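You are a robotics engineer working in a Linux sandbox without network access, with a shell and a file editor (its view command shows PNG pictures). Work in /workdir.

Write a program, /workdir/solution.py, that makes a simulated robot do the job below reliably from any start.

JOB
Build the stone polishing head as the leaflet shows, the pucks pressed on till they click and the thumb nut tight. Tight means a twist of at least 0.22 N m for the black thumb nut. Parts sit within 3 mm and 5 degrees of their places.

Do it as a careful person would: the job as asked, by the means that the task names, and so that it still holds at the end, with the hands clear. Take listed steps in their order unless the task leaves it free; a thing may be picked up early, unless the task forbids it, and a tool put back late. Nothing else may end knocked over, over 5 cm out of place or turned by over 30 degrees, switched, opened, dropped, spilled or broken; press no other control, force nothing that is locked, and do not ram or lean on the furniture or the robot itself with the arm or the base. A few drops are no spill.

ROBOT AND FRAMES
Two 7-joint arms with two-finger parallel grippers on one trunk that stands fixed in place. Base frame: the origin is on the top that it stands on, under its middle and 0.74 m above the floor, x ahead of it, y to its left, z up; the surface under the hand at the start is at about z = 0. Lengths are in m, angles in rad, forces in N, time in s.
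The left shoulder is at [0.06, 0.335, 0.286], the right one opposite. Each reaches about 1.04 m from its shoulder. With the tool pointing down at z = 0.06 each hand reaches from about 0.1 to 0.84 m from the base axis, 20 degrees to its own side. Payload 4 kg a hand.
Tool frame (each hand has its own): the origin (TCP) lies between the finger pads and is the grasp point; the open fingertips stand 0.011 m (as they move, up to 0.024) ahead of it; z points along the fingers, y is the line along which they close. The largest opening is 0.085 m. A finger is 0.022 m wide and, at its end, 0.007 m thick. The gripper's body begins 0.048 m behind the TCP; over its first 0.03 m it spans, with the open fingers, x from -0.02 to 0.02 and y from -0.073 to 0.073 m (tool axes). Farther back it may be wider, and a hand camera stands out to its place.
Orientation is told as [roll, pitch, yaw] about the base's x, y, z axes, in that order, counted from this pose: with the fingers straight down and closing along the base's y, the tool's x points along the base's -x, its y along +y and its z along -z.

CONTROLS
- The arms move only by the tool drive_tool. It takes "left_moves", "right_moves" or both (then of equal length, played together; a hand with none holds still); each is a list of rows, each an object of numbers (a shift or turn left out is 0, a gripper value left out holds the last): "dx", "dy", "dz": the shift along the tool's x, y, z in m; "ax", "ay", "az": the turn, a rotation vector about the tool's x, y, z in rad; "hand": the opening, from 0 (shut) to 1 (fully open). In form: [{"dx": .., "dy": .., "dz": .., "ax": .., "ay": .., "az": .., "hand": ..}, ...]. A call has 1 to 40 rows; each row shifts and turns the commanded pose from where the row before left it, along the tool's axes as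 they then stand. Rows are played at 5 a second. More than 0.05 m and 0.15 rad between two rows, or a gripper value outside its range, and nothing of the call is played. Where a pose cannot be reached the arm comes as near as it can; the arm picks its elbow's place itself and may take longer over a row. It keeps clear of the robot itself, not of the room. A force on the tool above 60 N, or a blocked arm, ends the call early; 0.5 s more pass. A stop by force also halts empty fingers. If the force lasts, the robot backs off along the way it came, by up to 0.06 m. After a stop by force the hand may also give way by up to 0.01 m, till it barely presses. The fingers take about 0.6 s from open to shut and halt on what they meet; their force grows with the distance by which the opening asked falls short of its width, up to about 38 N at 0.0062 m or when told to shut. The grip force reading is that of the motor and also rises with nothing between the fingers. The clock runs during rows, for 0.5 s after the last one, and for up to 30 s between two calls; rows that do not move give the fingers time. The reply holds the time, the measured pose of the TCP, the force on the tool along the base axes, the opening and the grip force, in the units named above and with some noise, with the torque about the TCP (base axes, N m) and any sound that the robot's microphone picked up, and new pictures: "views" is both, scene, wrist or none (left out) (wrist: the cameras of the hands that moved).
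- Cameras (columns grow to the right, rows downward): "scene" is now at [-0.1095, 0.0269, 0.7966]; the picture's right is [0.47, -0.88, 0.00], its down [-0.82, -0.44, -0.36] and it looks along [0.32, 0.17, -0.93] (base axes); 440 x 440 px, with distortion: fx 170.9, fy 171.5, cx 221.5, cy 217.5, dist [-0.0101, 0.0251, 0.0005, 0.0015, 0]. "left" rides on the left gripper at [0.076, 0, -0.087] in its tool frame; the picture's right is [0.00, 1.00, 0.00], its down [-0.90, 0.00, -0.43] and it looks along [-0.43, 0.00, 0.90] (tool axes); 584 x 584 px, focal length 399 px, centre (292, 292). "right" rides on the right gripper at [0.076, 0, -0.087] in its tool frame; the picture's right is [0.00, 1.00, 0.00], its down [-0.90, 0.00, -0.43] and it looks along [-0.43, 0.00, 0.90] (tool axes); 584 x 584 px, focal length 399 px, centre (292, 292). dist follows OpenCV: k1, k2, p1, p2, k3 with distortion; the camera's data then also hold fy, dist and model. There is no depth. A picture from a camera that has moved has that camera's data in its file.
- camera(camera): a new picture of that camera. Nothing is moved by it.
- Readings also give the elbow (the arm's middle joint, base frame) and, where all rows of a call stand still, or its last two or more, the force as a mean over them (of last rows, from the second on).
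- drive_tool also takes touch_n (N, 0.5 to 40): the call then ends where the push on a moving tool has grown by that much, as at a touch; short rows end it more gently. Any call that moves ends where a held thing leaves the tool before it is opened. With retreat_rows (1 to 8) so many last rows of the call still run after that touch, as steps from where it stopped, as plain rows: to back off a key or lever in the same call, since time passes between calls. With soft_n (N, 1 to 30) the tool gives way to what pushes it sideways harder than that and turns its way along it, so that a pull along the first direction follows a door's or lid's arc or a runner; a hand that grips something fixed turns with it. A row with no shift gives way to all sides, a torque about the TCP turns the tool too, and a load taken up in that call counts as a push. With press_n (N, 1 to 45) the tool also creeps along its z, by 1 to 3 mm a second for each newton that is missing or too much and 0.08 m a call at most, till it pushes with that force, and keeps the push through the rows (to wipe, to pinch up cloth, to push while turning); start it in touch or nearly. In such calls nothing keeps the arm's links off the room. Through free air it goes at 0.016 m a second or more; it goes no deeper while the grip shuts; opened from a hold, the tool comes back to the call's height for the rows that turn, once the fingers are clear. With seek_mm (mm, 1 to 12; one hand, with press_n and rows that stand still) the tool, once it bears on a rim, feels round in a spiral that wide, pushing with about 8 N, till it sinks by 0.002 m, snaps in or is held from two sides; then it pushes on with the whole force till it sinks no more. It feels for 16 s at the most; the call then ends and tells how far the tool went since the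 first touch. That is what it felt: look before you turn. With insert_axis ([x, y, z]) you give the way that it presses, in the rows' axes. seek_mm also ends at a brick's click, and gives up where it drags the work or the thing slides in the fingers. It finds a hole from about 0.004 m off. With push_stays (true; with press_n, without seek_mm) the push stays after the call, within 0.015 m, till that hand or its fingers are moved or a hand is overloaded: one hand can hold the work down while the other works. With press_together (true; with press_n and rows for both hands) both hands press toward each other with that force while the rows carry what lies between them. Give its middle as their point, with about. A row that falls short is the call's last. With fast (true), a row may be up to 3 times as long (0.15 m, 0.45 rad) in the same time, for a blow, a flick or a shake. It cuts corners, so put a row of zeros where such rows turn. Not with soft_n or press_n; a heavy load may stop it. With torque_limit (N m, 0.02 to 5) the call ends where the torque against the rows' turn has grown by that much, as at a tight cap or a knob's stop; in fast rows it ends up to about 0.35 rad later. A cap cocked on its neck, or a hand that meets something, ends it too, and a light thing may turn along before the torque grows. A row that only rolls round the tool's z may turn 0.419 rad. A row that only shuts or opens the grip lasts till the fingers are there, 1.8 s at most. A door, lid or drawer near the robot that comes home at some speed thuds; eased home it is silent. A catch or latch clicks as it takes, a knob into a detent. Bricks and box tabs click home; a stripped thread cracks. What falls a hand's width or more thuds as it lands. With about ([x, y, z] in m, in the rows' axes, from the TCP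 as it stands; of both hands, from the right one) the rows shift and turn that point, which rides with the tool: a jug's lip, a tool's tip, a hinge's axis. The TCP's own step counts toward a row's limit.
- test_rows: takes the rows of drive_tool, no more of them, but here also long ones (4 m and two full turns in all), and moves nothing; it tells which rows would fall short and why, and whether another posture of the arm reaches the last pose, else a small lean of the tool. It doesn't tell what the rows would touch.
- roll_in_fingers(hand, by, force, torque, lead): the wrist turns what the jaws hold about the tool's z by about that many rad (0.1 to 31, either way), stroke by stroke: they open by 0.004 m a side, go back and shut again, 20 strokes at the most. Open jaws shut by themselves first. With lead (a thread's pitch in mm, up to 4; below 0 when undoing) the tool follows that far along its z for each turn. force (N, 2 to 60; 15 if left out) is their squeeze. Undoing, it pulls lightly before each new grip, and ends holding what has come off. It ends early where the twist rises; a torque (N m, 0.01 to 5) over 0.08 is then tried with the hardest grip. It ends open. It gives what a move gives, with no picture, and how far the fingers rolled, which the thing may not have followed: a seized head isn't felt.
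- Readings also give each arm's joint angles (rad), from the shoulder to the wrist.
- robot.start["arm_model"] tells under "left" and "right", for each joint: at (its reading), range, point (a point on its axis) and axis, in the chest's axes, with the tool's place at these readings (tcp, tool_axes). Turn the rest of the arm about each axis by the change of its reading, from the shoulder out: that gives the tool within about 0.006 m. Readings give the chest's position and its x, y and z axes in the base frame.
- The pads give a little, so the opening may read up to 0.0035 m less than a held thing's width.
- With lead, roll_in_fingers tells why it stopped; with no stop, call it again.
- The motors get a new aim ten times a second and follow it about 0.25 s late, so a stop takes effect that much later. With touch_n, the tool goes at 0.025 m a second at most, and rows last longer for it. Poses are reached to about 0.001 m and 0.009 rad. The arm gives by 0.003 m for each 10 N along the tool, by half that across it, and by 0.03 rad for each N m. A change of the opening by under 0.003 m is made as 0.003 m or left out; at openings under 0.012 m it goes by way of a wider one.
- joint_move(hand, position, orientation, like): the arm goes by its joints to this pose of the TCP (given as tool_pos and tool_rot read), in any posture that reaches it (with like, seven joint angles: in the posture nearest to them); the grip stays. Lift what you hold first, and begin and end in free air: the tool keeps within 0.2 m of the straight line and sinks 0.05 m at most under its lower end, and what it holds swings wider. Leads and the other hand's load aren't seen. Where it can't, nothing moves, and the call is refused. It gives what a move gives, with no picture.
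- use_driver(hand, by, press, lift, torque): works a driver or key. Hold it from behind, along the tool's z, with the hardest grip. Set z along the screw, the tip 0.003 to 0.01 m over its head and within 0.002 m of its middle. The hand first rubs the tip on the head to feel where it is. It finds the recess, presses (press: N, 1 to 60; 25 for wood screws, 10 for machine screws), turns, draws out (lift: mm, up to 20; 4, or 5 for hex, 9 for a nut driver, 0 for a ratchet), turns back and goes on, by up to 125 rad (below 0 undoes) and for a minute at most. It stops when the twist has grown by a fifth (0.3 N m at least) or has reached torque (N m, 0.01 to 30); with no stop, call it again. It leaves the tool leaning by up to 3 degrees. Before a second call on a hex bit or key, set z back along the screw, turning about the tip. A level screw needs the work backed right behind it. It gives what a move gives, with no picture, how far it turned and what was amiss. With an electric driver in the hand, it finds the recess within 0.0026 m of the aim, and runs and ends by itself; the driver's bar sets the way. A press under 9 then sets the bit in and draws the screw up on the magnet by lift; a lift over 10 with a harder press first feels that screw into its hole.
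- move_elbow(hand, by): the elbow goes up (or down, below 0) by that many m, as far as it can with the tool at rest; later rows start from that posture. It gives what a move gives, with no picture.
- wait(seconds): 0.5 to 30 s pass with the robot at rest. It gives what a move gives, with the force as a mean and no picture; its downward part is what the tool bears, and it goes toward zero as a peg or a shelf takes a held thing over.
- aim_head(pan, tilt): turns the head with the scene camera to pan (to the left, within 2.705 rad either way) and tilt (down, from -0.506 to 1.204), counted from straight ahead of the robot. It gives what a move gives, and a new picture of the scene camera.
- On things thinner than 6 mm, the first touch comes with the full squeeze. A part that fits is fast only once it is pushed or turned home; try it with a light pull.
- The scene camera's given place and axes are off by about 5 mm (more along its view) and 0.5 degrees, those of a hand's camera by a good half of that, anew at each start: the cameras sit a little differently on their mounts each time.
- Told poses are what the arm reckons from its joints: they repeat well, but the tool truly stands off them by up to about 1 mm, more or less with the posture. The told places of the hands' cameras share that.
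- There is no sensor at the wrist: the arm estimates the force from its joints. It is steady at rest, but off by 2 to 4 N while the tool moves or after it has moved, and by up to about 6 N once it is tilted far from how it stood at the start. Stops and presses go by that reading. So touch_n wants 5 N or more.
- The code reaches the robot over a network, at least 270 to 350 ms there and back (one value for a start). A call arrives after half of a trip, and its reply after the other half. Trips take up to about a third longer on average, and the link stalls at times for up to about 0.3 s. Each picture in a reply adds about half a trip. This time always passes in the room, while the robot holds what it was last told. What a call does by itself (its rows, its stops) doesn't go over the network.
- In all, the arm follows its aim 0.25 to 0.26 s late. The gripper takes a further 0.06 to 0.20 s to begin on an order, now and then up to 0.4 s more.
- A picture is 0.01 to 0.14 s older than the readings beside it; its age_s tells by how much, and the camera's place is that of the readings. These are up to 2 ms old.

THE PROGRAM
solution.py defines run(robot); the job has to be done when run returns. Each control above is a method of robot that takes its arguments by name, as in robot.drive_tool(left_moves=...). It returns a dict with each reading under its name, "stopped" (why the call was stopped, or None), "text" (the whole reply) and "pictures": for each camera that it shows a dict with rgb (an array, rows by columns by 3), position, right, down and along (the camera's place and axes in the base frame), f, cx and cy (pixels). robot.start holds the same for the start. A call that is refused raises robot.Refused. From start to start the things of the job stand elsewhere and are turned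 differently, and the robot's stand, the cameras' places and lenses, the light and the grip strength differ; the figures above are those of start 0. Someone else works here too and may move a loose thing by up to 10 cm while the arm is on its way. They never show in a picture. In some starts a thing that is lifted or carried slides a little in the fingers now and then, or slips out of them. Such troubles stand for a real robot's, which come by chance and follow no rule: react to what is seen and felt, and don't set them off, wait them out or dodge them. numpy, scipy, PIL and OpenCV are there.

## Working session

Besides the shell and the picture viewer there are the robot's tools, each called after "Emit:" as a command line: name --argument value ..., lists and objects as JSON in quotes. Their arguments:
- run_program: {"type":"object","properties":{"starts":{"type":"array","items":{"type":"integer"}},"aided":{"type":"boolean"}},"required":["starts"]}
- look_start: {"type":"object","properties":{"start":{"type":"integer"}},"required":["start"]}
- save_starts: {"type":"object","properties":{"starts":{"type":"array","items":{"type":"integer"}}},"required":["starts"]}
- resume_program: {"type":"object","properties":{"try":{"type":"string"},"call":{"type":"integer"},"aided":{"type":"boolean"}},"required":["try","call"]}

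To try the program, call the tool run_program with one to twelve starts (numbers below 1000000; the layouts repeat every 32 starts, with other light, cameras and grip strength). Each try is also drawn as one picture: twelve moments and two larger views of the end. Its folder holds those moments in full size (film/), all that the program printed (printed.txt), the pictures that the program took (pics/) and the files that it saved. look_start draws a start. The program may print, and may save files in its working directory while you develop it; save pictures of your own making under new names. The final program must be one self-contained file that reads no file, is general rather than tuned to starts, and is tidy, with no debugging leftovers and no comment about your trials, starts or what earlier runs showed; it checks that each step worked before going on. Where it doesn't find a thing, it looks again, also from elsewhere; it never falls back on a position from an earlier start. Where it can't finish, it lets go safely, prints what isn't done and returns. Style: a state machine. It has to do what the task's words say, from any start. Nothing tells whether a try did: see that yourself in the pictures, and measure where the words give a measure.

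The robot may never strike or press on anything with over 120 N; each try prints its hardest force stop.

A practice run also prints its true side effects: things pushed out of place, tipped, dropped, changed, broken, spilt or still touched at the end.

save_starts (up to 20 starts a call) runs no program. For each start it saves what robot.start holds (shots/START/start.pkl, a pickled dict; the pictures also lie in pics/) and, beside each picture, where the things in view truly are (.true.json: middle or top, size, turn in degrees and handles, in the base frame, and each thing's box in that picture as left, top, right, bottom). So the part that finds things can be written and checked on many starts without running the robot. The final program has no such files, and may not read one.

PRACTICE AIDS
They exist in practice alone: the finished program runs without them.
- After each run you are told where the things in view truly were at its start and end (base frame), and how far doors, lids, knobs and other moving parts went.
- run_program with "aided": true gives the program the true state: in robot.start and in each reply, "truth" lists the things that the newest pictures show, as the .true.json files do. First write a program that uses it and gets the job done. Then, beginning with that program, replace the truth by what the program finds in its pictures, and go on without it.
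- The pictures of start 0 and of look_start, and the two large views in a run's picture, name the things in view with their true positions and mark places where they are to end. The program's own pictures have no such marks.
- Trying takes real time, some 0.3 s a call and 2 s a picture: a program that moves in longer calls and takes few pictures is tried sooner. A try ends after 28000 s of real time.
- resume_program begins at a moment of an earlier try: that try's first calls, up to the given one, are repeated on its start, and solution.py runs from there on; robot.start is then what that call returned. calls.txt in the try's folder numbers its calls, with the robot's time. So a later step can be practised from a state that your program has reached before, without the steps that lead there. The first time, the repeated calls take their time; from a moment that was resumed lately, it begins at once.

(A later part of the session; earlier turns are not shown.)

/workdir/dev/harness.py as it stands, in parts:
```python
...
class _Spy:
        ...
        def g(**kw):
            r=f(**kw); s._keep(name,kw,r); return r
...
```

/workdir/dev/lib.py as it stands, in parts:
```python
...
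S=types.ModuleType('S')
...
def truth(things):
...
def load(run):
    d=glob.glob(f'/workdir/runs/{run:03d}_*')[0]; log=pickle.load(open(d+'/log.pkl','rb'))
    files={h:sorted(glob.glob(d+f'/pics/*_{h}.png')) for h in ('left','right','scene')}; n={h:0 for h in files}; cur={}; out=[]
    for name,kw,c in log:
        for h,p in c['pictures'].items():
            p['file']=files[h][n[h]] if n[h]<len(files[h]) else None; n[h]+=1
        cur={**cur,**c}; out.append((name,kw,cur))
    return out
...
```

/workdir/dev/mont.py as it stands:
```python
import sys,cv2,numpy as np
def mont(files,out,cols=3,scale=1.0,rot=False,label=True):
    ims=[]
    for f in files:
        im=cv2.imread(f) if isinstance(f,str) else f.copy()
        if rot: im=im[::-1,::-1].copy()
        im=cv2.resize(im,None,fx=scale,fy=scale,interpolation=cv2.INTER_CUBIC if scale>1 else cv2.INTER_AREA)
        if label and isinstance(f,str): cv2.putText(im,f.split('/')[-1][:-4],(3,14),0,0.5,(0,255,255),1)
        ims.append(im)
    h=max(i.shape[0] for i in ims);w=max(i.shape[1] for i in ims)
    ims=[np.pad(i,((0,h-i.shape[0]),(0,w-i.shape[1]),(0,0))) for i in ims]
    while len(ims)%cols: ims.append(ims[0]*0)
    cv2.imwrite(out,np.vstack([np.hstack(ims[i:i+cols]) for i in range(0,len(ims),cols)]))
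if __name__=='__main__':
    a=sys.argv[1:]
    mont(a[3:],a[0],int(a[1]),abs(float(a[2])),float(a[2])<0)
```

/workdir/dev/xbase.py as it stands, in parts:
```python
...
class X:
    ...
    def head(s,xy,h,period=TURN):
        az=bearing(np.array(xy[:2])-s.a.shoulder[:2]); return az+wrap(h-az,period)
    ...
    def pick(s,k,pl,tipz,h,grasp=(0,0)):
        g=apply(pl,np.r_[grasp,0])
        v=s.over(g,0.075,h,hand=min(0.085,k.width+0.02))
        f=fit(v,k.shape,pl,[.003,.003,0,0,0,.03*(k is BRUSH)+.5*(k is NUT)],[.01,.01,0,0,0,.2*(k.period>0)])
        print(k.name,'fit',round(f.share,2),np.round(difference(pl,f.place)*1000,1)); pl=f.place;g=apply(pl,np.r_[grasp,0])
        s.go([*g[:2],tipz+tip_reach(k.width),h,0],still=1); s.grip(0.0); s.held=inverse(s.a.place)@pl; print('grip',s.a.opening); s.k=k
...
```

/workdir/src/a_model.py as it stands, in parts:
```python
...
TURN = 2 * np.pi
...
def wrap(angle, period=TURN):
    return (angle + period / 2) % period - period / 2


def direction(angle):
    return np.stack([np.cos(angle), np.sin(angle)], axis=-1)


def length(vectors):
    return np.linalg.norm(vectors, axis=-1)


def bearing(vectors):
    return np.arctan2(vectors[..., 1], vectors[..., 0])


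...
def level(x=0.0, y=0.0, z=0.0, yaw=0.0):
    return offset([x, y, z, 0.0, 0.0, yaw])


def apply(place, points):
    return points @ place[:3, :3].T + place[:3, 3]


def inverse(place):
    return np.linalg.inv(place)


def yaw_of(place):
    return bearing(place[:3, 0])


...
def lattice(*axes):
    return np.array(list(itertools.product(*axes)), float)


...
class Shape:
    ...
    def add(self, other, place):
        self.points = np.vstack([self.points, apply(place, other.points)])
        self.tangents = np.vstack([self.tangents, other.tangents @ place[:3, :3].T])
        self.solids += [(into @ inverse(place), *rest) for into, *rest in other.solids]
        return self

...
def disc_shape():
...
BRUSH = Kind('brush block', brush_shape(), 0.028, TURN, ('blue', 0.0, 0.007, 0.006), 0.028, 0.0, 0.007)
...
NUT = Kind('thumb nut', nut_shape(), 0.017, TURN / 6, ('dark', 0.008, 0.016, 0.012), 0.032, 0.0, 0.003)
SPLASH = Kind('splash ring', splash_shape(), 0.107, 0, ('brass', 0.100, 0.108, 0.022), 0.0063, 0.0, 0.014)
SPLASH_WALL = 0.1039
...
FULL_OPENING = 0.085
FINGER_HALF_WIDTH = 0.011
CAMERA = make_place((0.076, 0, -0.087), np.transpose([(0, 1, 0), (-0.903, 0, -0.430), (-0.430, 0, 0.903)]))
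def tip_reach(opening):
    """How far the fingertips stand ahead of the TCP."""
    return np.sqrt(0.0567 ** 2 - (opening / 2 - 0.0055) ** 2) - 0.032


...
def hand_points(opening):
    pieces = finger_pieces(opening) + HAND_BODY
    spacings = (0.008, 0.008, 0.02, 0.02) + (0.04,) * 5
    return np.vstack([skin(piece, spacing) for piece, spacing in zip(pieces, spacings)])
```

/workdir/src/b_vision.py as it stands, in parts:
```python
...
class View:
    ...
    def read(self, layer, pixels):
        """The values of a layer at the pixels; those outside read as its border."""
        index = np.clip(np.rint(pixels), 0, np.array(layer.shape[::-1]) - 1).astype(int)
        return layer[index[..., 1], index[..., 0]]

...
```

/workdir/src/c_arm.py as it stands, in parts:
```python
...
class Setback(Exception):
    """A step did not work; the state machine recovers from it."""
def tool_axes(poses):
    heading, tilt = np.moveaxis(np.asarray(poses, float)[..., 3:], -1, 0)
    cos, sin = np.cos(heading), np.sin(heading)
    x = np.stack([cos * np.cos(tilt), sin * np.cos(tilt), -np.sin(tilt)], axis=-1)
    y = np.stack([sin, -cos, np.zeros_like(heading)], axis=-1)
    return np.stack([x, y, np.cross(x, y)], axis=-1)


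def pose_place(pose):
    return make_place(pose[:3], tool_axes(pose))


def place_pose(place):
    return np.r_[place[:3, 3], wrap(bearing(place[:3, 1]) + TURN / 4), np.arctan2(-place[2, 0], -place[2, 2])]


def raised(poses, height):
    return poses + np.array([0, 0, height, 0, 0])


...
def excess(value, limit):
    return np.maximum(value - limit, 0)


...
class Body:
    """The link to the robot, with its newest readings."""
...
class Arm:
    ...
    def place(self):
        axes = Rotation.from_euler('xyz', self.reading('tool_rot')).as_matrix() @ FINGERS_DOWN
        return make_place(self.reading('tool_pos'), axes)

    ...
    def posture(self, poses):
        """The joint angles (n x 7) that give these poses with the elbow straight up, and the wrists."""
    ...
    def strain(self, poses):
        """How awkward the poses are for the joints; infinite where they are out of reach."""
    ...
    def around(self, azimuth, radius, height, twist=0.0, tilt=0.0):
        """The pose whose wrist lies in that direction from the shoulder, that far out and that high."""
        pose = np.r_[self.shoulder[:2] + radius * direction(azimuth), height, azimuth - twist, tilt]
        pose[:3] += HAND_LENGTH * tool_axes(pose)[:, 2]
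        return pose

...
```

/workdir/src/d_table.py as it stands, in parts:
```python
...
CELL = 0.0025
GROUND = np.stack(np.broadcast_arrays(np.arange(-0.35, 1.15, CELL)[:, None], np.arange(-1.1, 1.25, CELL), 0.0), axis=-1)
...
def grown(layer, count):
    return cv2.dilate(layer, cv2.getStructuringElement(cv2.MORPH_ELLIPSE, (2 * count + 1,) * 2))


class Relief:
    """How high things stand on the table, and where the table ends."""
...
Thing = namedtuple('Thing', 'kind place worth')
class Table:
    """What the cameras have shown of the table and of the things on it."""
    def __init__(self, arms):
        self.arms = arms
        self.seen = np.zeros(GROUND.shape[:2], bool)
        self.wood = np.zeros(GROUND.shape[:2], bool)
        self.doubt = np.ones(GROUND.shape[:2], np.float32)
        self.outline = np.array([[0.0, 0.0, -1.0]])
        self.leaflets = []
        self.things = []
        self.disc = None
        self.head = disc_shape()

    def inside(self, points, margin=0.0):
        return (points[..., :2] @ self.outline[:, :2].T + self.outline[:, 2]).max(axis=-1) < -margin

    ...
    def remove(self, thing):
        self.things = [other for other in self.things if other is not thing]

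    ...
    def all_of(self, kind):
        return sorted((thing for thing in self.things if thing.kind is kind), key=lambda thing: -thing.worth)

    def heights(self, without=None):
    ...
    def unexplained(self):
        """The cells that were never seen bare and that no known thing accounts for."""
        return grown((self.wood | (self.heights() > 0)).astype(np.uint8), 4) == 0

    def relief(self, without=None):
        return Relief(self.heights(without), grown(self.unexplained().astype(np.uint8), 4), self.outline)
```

```bash
cd /workdir; cat > src/e_plan.py <<'E'


# ------------------------------------------------------------------ planning

TILTS = (0.0, -0.1, 0.1, -0.2, 0.2, -0.3, 0.3, -0.42, 0.42, -0.55, 0.55, -0.7)
ALL_ROUND = np.arange(36) * TURN / 36
HOVER = 0.05  # of the hand over a grasp, for a last look
CARRY = 0.062  # of a carried part's foot over the table
PICK_PLAY, RELEASE_PLAY = 0.012, 0.007  # how much wider than a part the fingers open


def holds(kind):
    """The poses that the hand can take on a part, in the part's frame."""
    flips = (np.pi, 0.0) if kind in (BRUSH, SPLASH) else (0.0,)
    poses = np.array([(0, 0, 0, flip + TURN / 4 * (kind is SPLASH), tilt) for flip in flips for tilt in TILTS])
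    heading, tilt = poses[:, 3:].T
    # A tilted pad reaches low with one corner only, so that corner goes to the part's middle.
    poses[:, :2] = [SPLASH_WALL * (kind is SPLASH), 0] - (0.02 * tilt).clip(-0.006, 0.006)[:, None] * direction(heading)
    poses[:, 2] = kind.tips + FINGER_HALF_WIDTH * abs(np.sin(tilt))
    poses[:, :3] -= tip_reach(kind.width) * tool_axes(poses)[..., 2]
    return poses


def turned_poses(place, local, turns):
    """Poses given in a part's frame, for each turn of the part at that place (poses x turns x 5)."""
    yaws = yaw_of(place) + np.asarray(turns)
    x, y, z, heading, tilt = local.T[..., None]
    parts = (place[0, 3] + x * np.cos(yaws) - y * np.sin(yaws), place[1, 3] + x * np.sin(yaws) + y * np.cos(yaws),
             place[2, 3] + z, heading + yaws, tilt)
    return np.stack(np.broadcast_arrays(*parts), axis=-1)


def alike(poses, pose, shift, turn):
    return ((length(poses[..., :2] - pose[:2]) < shift) & (abs(wrap(poses[..., 3] - pose[3])) < turn)
            & (abs(poses[..., 4] - pose[4]) < turn / 2))


# hold: the hand's pose in the part's frame.  pick and put: its poses at both ends.  step: the step
# that is done, or None if the part is only set down where a better hold on it can be had.
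Plan = namedtuple('Plan', 'cost arm thing hold pick put step')


class Planner:
    """Chooses the hand, its poses and its routes."""

    def __init__(self, table):
        self.table = table
        self.failed = []

    def grasps(self, arm, kind, place, local, turns, play, relief):
        """The poses for these holds and turns, and what each costs."""
        poses = turned_poses(place, local, turns)
        costs = arm.costs(poses, hand_points(kind.width + play), relief) + 2 * poses[..., 4] ** 2
        costs += 0.3 * arm.strain(raised(poses, CARRY).reshape(-1, 5)).reshape(costs.shape)
        costs += 3 * excess(poses[..., 4], 0) ** 2  # The camera gets a flat view on that side.
        for failed_arm, pose in self.failed:
            costs += 1.5 * (failed_arm is arm) * alike(poses, pose, 0.03, 0.4)
        return poses, costs

    def picks(self, arm, kind, place, local, relief):
        turns = np.arange(0, TURN - 0.01, kind.period) if kind.period else ALL_ROUND
        return self.grasps(arm, kind, place, local, turns, PICK_PLAY, relief)

    def puts(self, arm, step, local, relief):
        turns = (0.0,) if step.kind is BRUSH else ALL_ROUND
        poses, costs = self.grasps(arm, step.kind, self.table.disc @ step.site, local, turns, RELEASE_PLAY, relief)
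        if step.kind is NUT:  # It needs room for a sixth of a turn.
            costs = np.max([np.roll(costs, k, axis=1) for k in range(7)], axis=0)
        return poses, costs + 3 * poses[..., 4] ** 2

    def plan(self, things, steps, current):
        """The cheapest way to get one of these things nearer to one of these steps, or None."""
        kind, arms = steps[0].kind, self.table.arms
        local, relief = holds(kind), self.table.relief()
        puts = [(arm, step, *self.puts(arm, step, local, relief)) for arm in arms for step in steps]
        finisher, _, _, last_costs = min(puts, key=lambda put: put[3].min())
        plans = []
        for thing, arm in itertools.product(things, arms):
            picks, costs = self.picks(arm, kind, thing.place, local, self.table.relief(thing))
            costs = costs + 0.15 * (arm is not current) + 0.5 * (thing.worth < 0.6)
            for _, step, poses, put_costs in (put for put in puts if put[0] is arm):
                totals = costs.min(axis=1) + put_costs.min(axis=1)
                k = totals.argmin()
                plans.append(Plan(totals[k], arm, thing, local[k], picks[k, costs[k].argmin()],
                                  poses[k, put_costs[k].argmin()], step))
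            k = costs.min(axis=1).argmin()
            plans.append(Plan(costs[k].min() + last_costs.min() + 1.6, arm, thing, local[k],
                              picks[k, costs[k].argmin()], None, None))
        for plan in sorted(plans, key=lambda plan: plan.cost):
            if plan.cost < np.inf and plan.step is None:
                plan = plan._replace(put=self.set_down(plan, finisher, local[last_costs.min(axis=1).argmin()]))
            if plan.cost < np.inf and plan.put is not None:
                return plan
        return None

    def set_down(self, plan, next_arm, next_hold):
        """A pose at a bare spot where the plan's hand can leave its part and the next hold be taken."""
        kind, relief = plan.thing.kind, self.table.relief(plan.thing)
        bare = (relief.heights == 0) & ~self.table.unexplained() & self.table.inside(GROUND, 0.02)
        room = cv2.distanceTransform(bare.astype(np.uint8), cv2.DIST_L2, 5)[::10, ::10] * CELL
        spots = GROUND[::10, ::10]
        need = length(kind.shape.points[:, :2]).max() + 0.015
        guess = (40 * excess(need + 0.02, room) + 0.5 * length(spots[..., :2] - plan.pick[:2])
                 + sum(10 * excess(abs(length((spots - arm.shoulder)[..., :2]) - 0.47), 0.14) for arm in (plan.arm, next_arm)))
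        best = (np.inf, None)
        for spot_, rough in sorted(zip(spots[room > need], guess[room > need]), key=lambda pair: pair[1])[:60:3]:
            poses, costs = self.grasps(plan.arm, kind, level(*spot_), plan.hold[None], ALL_ROUND, PICK_PLAY, relief)
            _, after = self.grasps(next_arm, kind, level(*spot_), next_hold[None], ALL_ROUND, PICK_PLAY, relief)
            totals = rough + costs[0] + (after[0] if kind is BRUSH else after.min())
            if totals.min() < best[0]:
                best = (totals.min(), poses[0, totals.argmin()])
        return best[1]

    def route(self, arm, goal, floor, points, pivot=(0.0, 0.0)):
        """Legs of poses that lead to the goal, crossing with the TCP no lower than the floor.

        points (tool frame) have to stay clear.  The hand turns about the pivot, given in the level
        frame of its heading.
        """
        relief = self.table.relief()
        ends = np.array([place_pose(arm.aim), goal])
        azimuths = bearing(arm.posture(ends)[1])
        ends[:, 3] = azimuths + wrap(ends[:, 3] - azimuths)
        across = direction(bearing(ends[1, :2] - ends[0, :2]) + TURN / 4)
        best = (np.inf, None)
        for height, bulge in itertools.product((floor, floor + 0.06, 0.24, 0.34), (0, 0.07, -0.07, 0.15, -0.15, 0.28, -0.28)):
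            detour = 3 * abs(height - floor) + 2 * abs(bulge)
            if detour >= best[0]:
                continue
            span = np.hypot(length(ends[1, :3] - ends[0, :3]), np.pi * bulge)
            count = int(max(span / 0.038, length(ends[1, 3:] - ends[0, 3:]) / 0.125)) + 1
            shares = np.linspace(0, 1, 3 * count + 1)[:, None]
            first, last = np.maximum(ends, [-np.inf, -np.inf, height, -np.inf, -np.inf])
            poses = first + shares * (last - first)
            swing = pivot[0] * direction(poses[:, 3]) + pivot[1] * direction(poses[:, 3] + TURN / 4)
            poses[:, :2] += swing[0] + shares * (swing[-1] - swing[0]) - swing + bulge * np.sin(np.pi * shares) * across
            costs = arm.costs(raised(poses, -0.006), points, relief)
            costs[:3] = np.minimum(costs[:3], 5)
            cost = detour + costs.max() + costs.mean()
            if cost < best[0]:
                best = (cost, poses[::3])
        if best[1] is None:
            raise Setback(f'no clear way for the {arm.name} hand')
        legs = np.array_split(best[1][1:], len(best[1]) // 14 + 1)
        if best[1][0, 2] > ends[0, 2] + 0.002:
            legs.insert(0, best[1][:1])
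        if best[1][-1, 2] > ends[1, 2] + 0.002:
            legs.append(ends[1:])
        return legs

    def rest_pose(self, arm):
        """High up and as far out to the arm's own side as the table reaches."""
        poses = np.array([arm.around(arm.side * azimuth, 0.27, 0.74, tilt=-1.1) for azimuth in np.linspace(0.9, -0.5, 8)])
        outside = ~self.table.inside(poses, 0.13)
        return poses[outside.argmin() if not outside.all() else -1]

    def studies(self, arm, point, distance):
        """Poses from which the camera sees a point from four sides, as far as the arm can take them."""
        relief, chosen = self.table.relief(), []
        azimuth = bearing(point - arm.shoulder)
        for twist, far in ((-2.0, 1.0), (-0.7, 1.25), (0.7, 0.9), (2.0, 1.1)):
            poses = lattice((0,), (0,), (0,), azimuth - twist + np.linspace(-0.5, 0.5, 5), TILTS[:9])
            sight = apply(CAMERA, np.array([0, -0.08, 1]) * distance * far)
            poses[:, :3] = point - tool_axes(poses) @ sight
            costs = arm.costs(raised(poses, -0.01), hand_points(FULL_OPENING), relief) + 3 * poses[:, 4] ** 2
            if costs.min() < 3:
                chosen.append(poses[costs.argmin()])
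        return chosen

    def viewpoint(self, current, tried):
        """The arm and pose from which the camera would clear up the most doubt."""
        table, best = self.table, (0.0, None, None)
        doubt = (table.doubt * table.inside(GROUND, -0.06) * (table.heights() == 0))[::8, ::8]
        keep = doubt > 0.02 * doubt.max()
        points, doubt = GROUND[::8, ::8][keep], doubt[keep]
        doubt = doubt * (np.min([length((points - arm.shoulder)[:, :2]) for arm in table.arms], axis=0) < 0.85)
        for arm in table.arms:
            poses = np.array([arm.around(azimuth, radius, 0.62, twist) for azimuth, radius, twist in
                              lattice(np.linspace(-1.8, 1.8, 13), (0.28, 0.42, 0.58), np.linspace(-2.2, 2.2, 6))])
            for pose, cost in zip(poses, arm.costs(poses, hand_points(FULL_OPENING), table.relief())):
                if cost > 1.5 or any(alike(pose, other, 0.08, 0.6) for other in tried):
                    continue
                camera = pose_place(pose) @ CAMERA
                local = apply(inverse(camera), points)
                right, down = (local[:, :2] / np.maximum(local[:, 2:], 0.01)).T
                shown = (abs(right) < 0.62) & (down > -0.62) & (down < 0.25) & (length(local) < 0.65)
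                for foot in [np.zeros(2)] + [other.shoulder[:2] for other in table.arms]:
                    rays, to_foot = points[:, :2] - camera[:2, 3], foot - camera[:2, 3]
                    nearest = (rays @ to_foot / (length(rays) ** 2 + 1e-9)).clip(0, 1)
                    shown &= length(nearest[:, None] * rays - to_foot) > 0.07
                gain = (doubt * shown / length(local) ** 2).sum() * (1.0 if arm is current else 0.6)
                if gain > best[0]:
                    best = (gain, arm, pose)
        return best[1:]
E
python3 - <<'E'
p='/workdir/src/d_table.py'; t=open(p).read()
t=t.replace('''        self.head = disc_shape()
''','''        self.head = disc_shape()
        self.reliefs = {}
''')
t=t.replace('''    def relief(self, without=None):
        return Relief(self.heights(without), grown(self.unexplained().astype(np.uint8), 4), self.outline)
''','''    def relief(self, without=None):
        return Relief(self.heights(without), grown(self.unexplained().astype(np.uint8), 4), self.outline)
''').replace("        self.reliefs = {}\n","")
open(p,'w').write(t)
E
cat > dev/t_plan.py <<'E'
from lib import *
import time
def setup(s):
    r=pickle.load(open(f'../shots/{s}/start.pkl','rb'));TT=json.load(open(f'../shots/{s}/pics/000_scene.true.json'))['things'];T=truth(TT)
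    class R: start=r
    b=S.Body(R); tb=S.Table(b.arms); tb.wood[:]=True
    for k,p in T:
        if k is S.DISC: tb.disc=p
        else: tb.things.append(S.Thing(k,p,3))
    l=[t for t in TT if 'leaflet' in t['name']][0]; y=np.radians(l['yaw'])+np.pi/2
    tb.leaflets=[S.level(*l['centre'][:2],0,y)@S.level(-0.0965)]
    if s in (2,5,22,26): tb.outline=np.array([[0,-1,-0.445],[0,1,-0.415]])
    elif s==9: tb.outline=np.array([[0.707,-0.707,-0.62],[-0.707,0.707,-0.24]])
    else: tb.outline=np.array([[1,0,-0.77],[-1,0,-0.09],[0,1,-[p for k,p in T if k is S.SPLASH][0][1,3]-0.13]])
    return b,tb
if __name__=='__main__':
  for s in map(int,sys.argv[1:]):
    b,tb=setup(s); P=S.Planner(tb); todo=list(S.STEPS); cur=None; out=[]; t0=time.time()
    for n in range(30):
        if not todo: break
        k=todo[0].kind; steps=[x for x in todo if x.kind is k]
        pl=P.plan(tb.all_of(k),steps,cur)
        if pl is None: out.append('FAIL '+k.name); break
        cur=pl.arm; tb.remove(pl.thing); held=S.inverse(S.pose_place(pl.hold))
        tag=''
        try:
            cur.aim=S.pose_place(pl.pick); floor=S.CARRY+pl.hold[2]; g=pl.put.copy(); g[2]=floor
            piv=(S.level(yaw=-pl.hold[3])@S.level(*-pl.hold[:3]))[:2,3]
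            legs=P.route(cur,g,floor,np.vstack([S.hand_points(k.width),S.apply(held,k.shape.points[::2])]),piv)
            z=max(l[:,2].max() for l in legs)
            if z>floor+.01: tag='^%.2f'%(z-floor)
        except S.Setback: tag='NOROUTE'
        out.append('%s%s%s%.1f%s%s'%(k.name[0],cur.name[0].upper(),'>' if pl.step is None else '',pl.cost,'t%.1f'%pl.hold[4] if pl.hold[4] else '',tag))
        if pl.step is None: tb.things.append(S.Thing(k,S.pose_place(pl.put)@held,3))
        else: todo=[x for x in todo if x is not pl.step]; tb.head.add(k.shape,pl.step.site)
    print(s,' '.join(out),'%.0fs'%(time.time()-t0),flush=True)
E
cd dev; (python3 t_plan.py $(seq 0 15) > /tmp/a.txt 2>&1 &  python3 t_plan.py $(seq 16 31) > /tmp/b.txt 2>&1; wait); cat /tmp/a.txt /tmp/b.txt
```

```text
0 cR0.2 cR0.0 cL0.3 pL0.0 pL0.1t0.1 pR0.2 bR0.3 bR0.5 bR>2.3t0.2 bR0.3t-0.1 wR1.0t0.1 tL0.5t0.1 sL0.4t0.1 5s
1 cL0.2 cL0.1t0.1 cL>3.2t0.6 cL0.2t0.1 pL0.0 pL0.0 pL0.4t0.1 bL0.5t0.1 bL0.7t0.1 bR>2.1 bL0.4 wL>4.1t0.6 wL1.0 tL0.7t0.1 sL0.2 5s
2 cR0.2 cR0.0 cL0.2 pL0.0 pL0.0 pL0.1t0.1 bL0.3 bL0.3t0.1 bL0.6 wR1.6t-0.1 tR0.2 sL0.4 4s
3 cR0.2 cR0.0 cL0.6t0.1 pL0.0 pL0.0 pL0.1t0.1 bL0.2 bL0.5t0.1 bR0.7t0.1 wR1.0t-0.1 tR0.2 sL0.5t0.1 4s
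4 cL0.3t0.1 cR0.5t-0.1 cR0.4t-0.2 pL0.2 pL0.1 pR2.0t0.3 bR0.1 bL0.8t0.1 bL1.4t0.1 wL1.0t0.1 tL0.3t0.1 sL0.3 4s
5 cR0.2 cR0.1 cR0.1t0.1 pR0.0 pL0.9t0.2 pL>3.1t0.6 pL0.1t0.1^0.06 bL0.3 bL0.4t-0.1 bR0.5 wR0.9 tL0.4 sL0.3 4s
6 cR0.4 cL0.4t0.1 cL1.2t0.3^0.06 pL0.1t0.1 pR0.2 pL0.7t0.2 bR0.5t-0.1 bL1.0t0.1 FAIL brush block 3s
7 cL0.2 cL0.1t0.1 cL>3.2t0.6 cL0.1t0.1 pL0.0 pL0.0 pL0.4t0.1 bL0.3 bL0.7t0.1 FAIL brush block 3s
8 cR0.2 cR0.1 cL0.2 pL0.0 pL0.0 pR0.2 bR0.1 bL0.4 bR0.6 wR1.0t0.1 tL0.4 sL0.3 4s
9 cR0.2 cR0.1t-0.1 cR0.3t-0.2 pR0.0 pR0.0 pR1.0t-0.3 bR0.4 bL0.4 bR1.0t0.2 wL1.3 tL0.3 sL0.2 4s
10 cL0.2 cL0.2t0.1 cL0.7t0.2 pL0.3t0.1 pL0.3t0.1 pL1.2t0.3 bL0.3t0.1 bL0.6t0.1 bR>2.3t0.1 bL0.4 wL1.0t0.1 tL0.9t0.2 sL0.2 4s
11 cL0.6t0.1 cR>1.9t-0.2 cL0.2 cR>8.0t-0.1NOROUTE cL0.4t0.1 pL0.4t0.1 pL1.2t0.3 FAIL puck 3s
12 cR0.3t-0.1 cL0.3t0.1 cL0.4t0.1 pL0.1t0.1 pR0.3t-0.1 pL0.7t0.2 bL0.4t0.1 bR0.8t-0.2 bR>3.5t0.2 bL2.6t0.4 wL1.4t0.2 tL0.7t0.2 sL0.4t0.1 4s
13 cL0.2 cL0.1t0.1 cR>1.8 cL0.2 pL0.2t0.1 pL>4.7t0.6^0.15 pL0.0 FAIL puck 2s
14 cR0.2 cR0.0 cR0.1 pR0.0 pL0.3t0.1 pR1.1t-0.3 bR0.2 bR0.4t0.1 bR0.6t-0.1 wR0.9 tR0.5t0.1 sL0.6t0.1 3s
15 cR0.2 cR0.1 cR0.2t0.1 pR0.0 pR0.0 pL0.2 bL0.2 bR0.3 bL0.7t0.1 wL1.1t0.1 tL1.8t0.2 sL0.3t0.1 4s
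16 cL0.2 cR0.2 cL0.7t0.2 pL0.0 pL0.0 pR1.9t0.3 bR0.3 bL0.4 bR>2.2 bL0.5t0.1 wL1.4t0.2 tL1.0 sL0.3 4s
17 cL0.2 cL0.3t0.1 cL0.5t0.2 pL0.0 pL0.1 pL0.2t0.1 bL0.4 bL0.8t0.2 bR2.3t-0.4 wL1.2t0.1 tL0.3 sL0.2 3s
18 cR0.2 cL0.2 cL1.9t0.3 pL0.0 pL0.1 pL0.5t-0.1 bR0.3t0.1 bR0.3 bR0.4t0.1 wL1.1 tL0.4t0.1 sL0.3t0.1 4s
19 cL0.4t0.1 cL1.2t0.3 cR>2.4t0.2 cL0.3t0.1 pL0.1 pL0.5t0.1 pL0.7t0.2 bL0.2 bL0.6t0.1 bR>3.5t0.4 bL0.8t0.1 wL1.1t0.1 tL0.3t0.1 sL0.3 4s
20 cR0.2 cL0.2 cL0.3t0.1 pL0.0 pL0.1t0.1 pL0.4t0.1 bL0.4 bL0.5t0.1 bR0.6t-0.1 wR1.0t0.1 tR0.2 sL0.4 4s
21 cL0.3t0.1 cL0.5t0.2 FAIL cushion ring 1s
22 cR0.2 cR0.2t0.1 cR0.2t-0.1 pR0.0 pR0.0 pL0.2 bL0.3 bR0.4t-0.1 bR0.4 wR0.9 tL0.4 sL0.2 4s
23 cL0.3t0.1 cL0.7t0.2 cR>2.7t0.3 cL0.3t0.1 pL0.0 pL0.2t0.1 pL1.2t0.3 bL0.3t0.1 bL0.4t0.1 bL0.7t0.1 wL1.2t0.1 tL0.3 sL0.2 4s
24 cL0.2 cL0.5t0.1 cR2.0t0.3 pL0.2 pL0.1t0.1 pL0.2t0.1 bL0.4 bL0.7t0.1 bR>2.4t-0.1 bL0.7t0.1 wL1.4t0.2 tL0.3t0.1 sL0.3 4s
25 cL0.2 cR0.4t-0.2 cL0.7t0.1 pL0.0 pL0.1t0.1 pR0.5t-0.2 bL0.4 bL0.5t0.1 bL0.9t0.2 wL1.1t0.1 tR>2.1 tL0.5t0.1 sL0.3 4s
26 cL0.2 cR0.2 cR1.6t0.3 pR0.0 pR0.1t0.1 pL0.4t-0.1 bL0.3t0.1 bL0.4t0.1 bR>2.2t-0.3 bR0.4 wR1.5t0.2 tR0.2 sR0.3 4s
27 cR0.2 cR0.1t-0.1 cR0.1t0.1 pR0.0 pL0.3t0.1 pR0.7t0.1 bR0.2 bL0.3t0.1 bR0.6 wR1.3t0.1 tR0.3t0.1 sL0.5t0.1 4s
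28 cL0.2 FAIL cushion ring 0s
29 cR0.2 cR0.0 cR0.1t0.1 pL0.2 pL0.0 pL0.4t0.1 bR0.2 bL0.5t0.1 bL0.6 wR1.1 tR0.2 sR0.3 4s
30 cR0.2 cR0.2t0.1 cR0.8 pR0.0 pR0.0 pR0.1 bR0.3 bR0.4 bL>2.2 bR0.5 wR0.9 tR0.2 sL0.7t0.1 4s
31 cR0.2 cR0.2t0.1 cL0.7t0.1 pL0.0 pR0.2 pL0.5t0.1 bL0.2 bR0.5 bL1.4 wR1.1 tL0.5 sL0.4t0.1 4s
```

```bash
cd /workdir && ls -la . src dev && wc -l src/*.py
```

```text
.:
total 68
drwxr-xr-x  8 agent agent  4096 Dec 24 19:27 .
drwxr-xr-x 22 root  root   4096 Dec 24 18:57 ..
drwxr-xr-x  2 agent agent  4096 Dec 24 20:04 dev
drwxr-xr-x  2 agent agent  4096 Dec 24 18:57 pics
drwxr-xr-x  8 agent agent  4096 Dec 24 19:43 runs
drwxr-xr-x 34 agent agent  4096 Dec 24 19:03 shots
-rw-r--r--  1 agent agent 35884 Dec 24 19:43 solution.py
drwxr-xr-x  2 agent agent  4096 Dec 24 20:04 src
drwxr-xr-x  3 agent agent  4096 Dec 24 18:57 start0

dev:
total 13424
drwxr-xr-x 2 agent agent    4096 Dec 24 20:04 .
drwxr-xr-x 8 agent agent    4096 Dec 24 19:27 ..
-rw-r--r-- 1 agent agent     282 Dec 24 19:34 build.py
-rw-r--r-- 1 agent agent    3531 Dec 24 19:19 colors.py
-rw-r--r-- 1 agent agent    3517 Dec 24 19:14 common.py
-rw-r--r-- 1 agent agent    7343 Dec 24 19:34 exp1.py
-rw-r--r-- 1 agent agent    2397 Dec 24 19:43 exp2.py
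-rw-r--r-- 1 agent agent    1673 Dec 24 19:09 fitdisc.py
-rw-r--r-- 1 agent agent    2297 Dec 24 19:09 fitdisc2.py
-rw-r--r-- 1 agent agent    1594 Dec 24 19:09 geo.py
-rw-r--r-- 1 agent agent     938 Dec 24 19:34 harness.py
-rw-r--r-- 1 agent agent   82544 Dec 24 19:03 lay0.png
-rw-r--r-- 1 agent agent   83487 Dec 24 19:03 lay1.png
-rw-r--r-- 1 agent agent    1998 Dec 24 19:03 layouts.py
-rw-r--r-- 1 agent agent    2482 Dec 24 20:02 lib.py
-rw-r--r-- 1 agent agent  971593 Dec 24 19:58 m.png
-rw-r--r-- 1 agent agent 2962897 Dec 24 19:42 m2.png
-rw-r--r-- 1 agent agent    4252 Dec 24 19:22 meas.py
-rw-r--r-- 1 agent agent     839 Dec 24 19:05 mont.py
-rw-r--r-- 1 agent agent 4794248 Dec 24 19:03 sc0.png
-rw-r--r-- 1 agent agent 4735420 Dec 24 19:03 sc1.png
-rw-r--r-- 1 agent agent    1497 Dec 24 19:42 t1.py
-rw-r--r-- 1 agent agent    2065 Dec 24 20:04 t_plan.py
-rw-r--r-- 1 agent agent    1201 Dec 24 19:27 t_spot.py
-rw-r--r-- 1 agent agent     312 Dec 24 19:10 x0.npy
-rw-r--r-- 1 agent agent    5625 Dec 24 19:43 xbase.py

src:
total 76
drwxr-xr-x 2 agent agent  4096 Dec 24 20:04 .
drwxr-xr-x 8 agent agent  4096 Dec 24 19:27 ..
-rw-r--r-- 1 agent agent 12679 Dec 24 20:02 a_model.py
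-rw-r--r-- 1 agent agent 14346 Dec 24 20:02 b_vision.py
-rw-r--r-- 1 agent agent 11222 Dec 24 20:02 c_arm.py
-rw-r--r-- 1 agent agent  8742 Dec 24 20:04 d_table.py
-rw-r--r-- 1 agent agent 11308 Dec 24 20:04 e_plan.py
  300 src/a_model.py
  282 src/b_vision.py
  245 src/c_arm.py
  176 src/d_table.py
  194 src/e_plan.py
 1197 total
```

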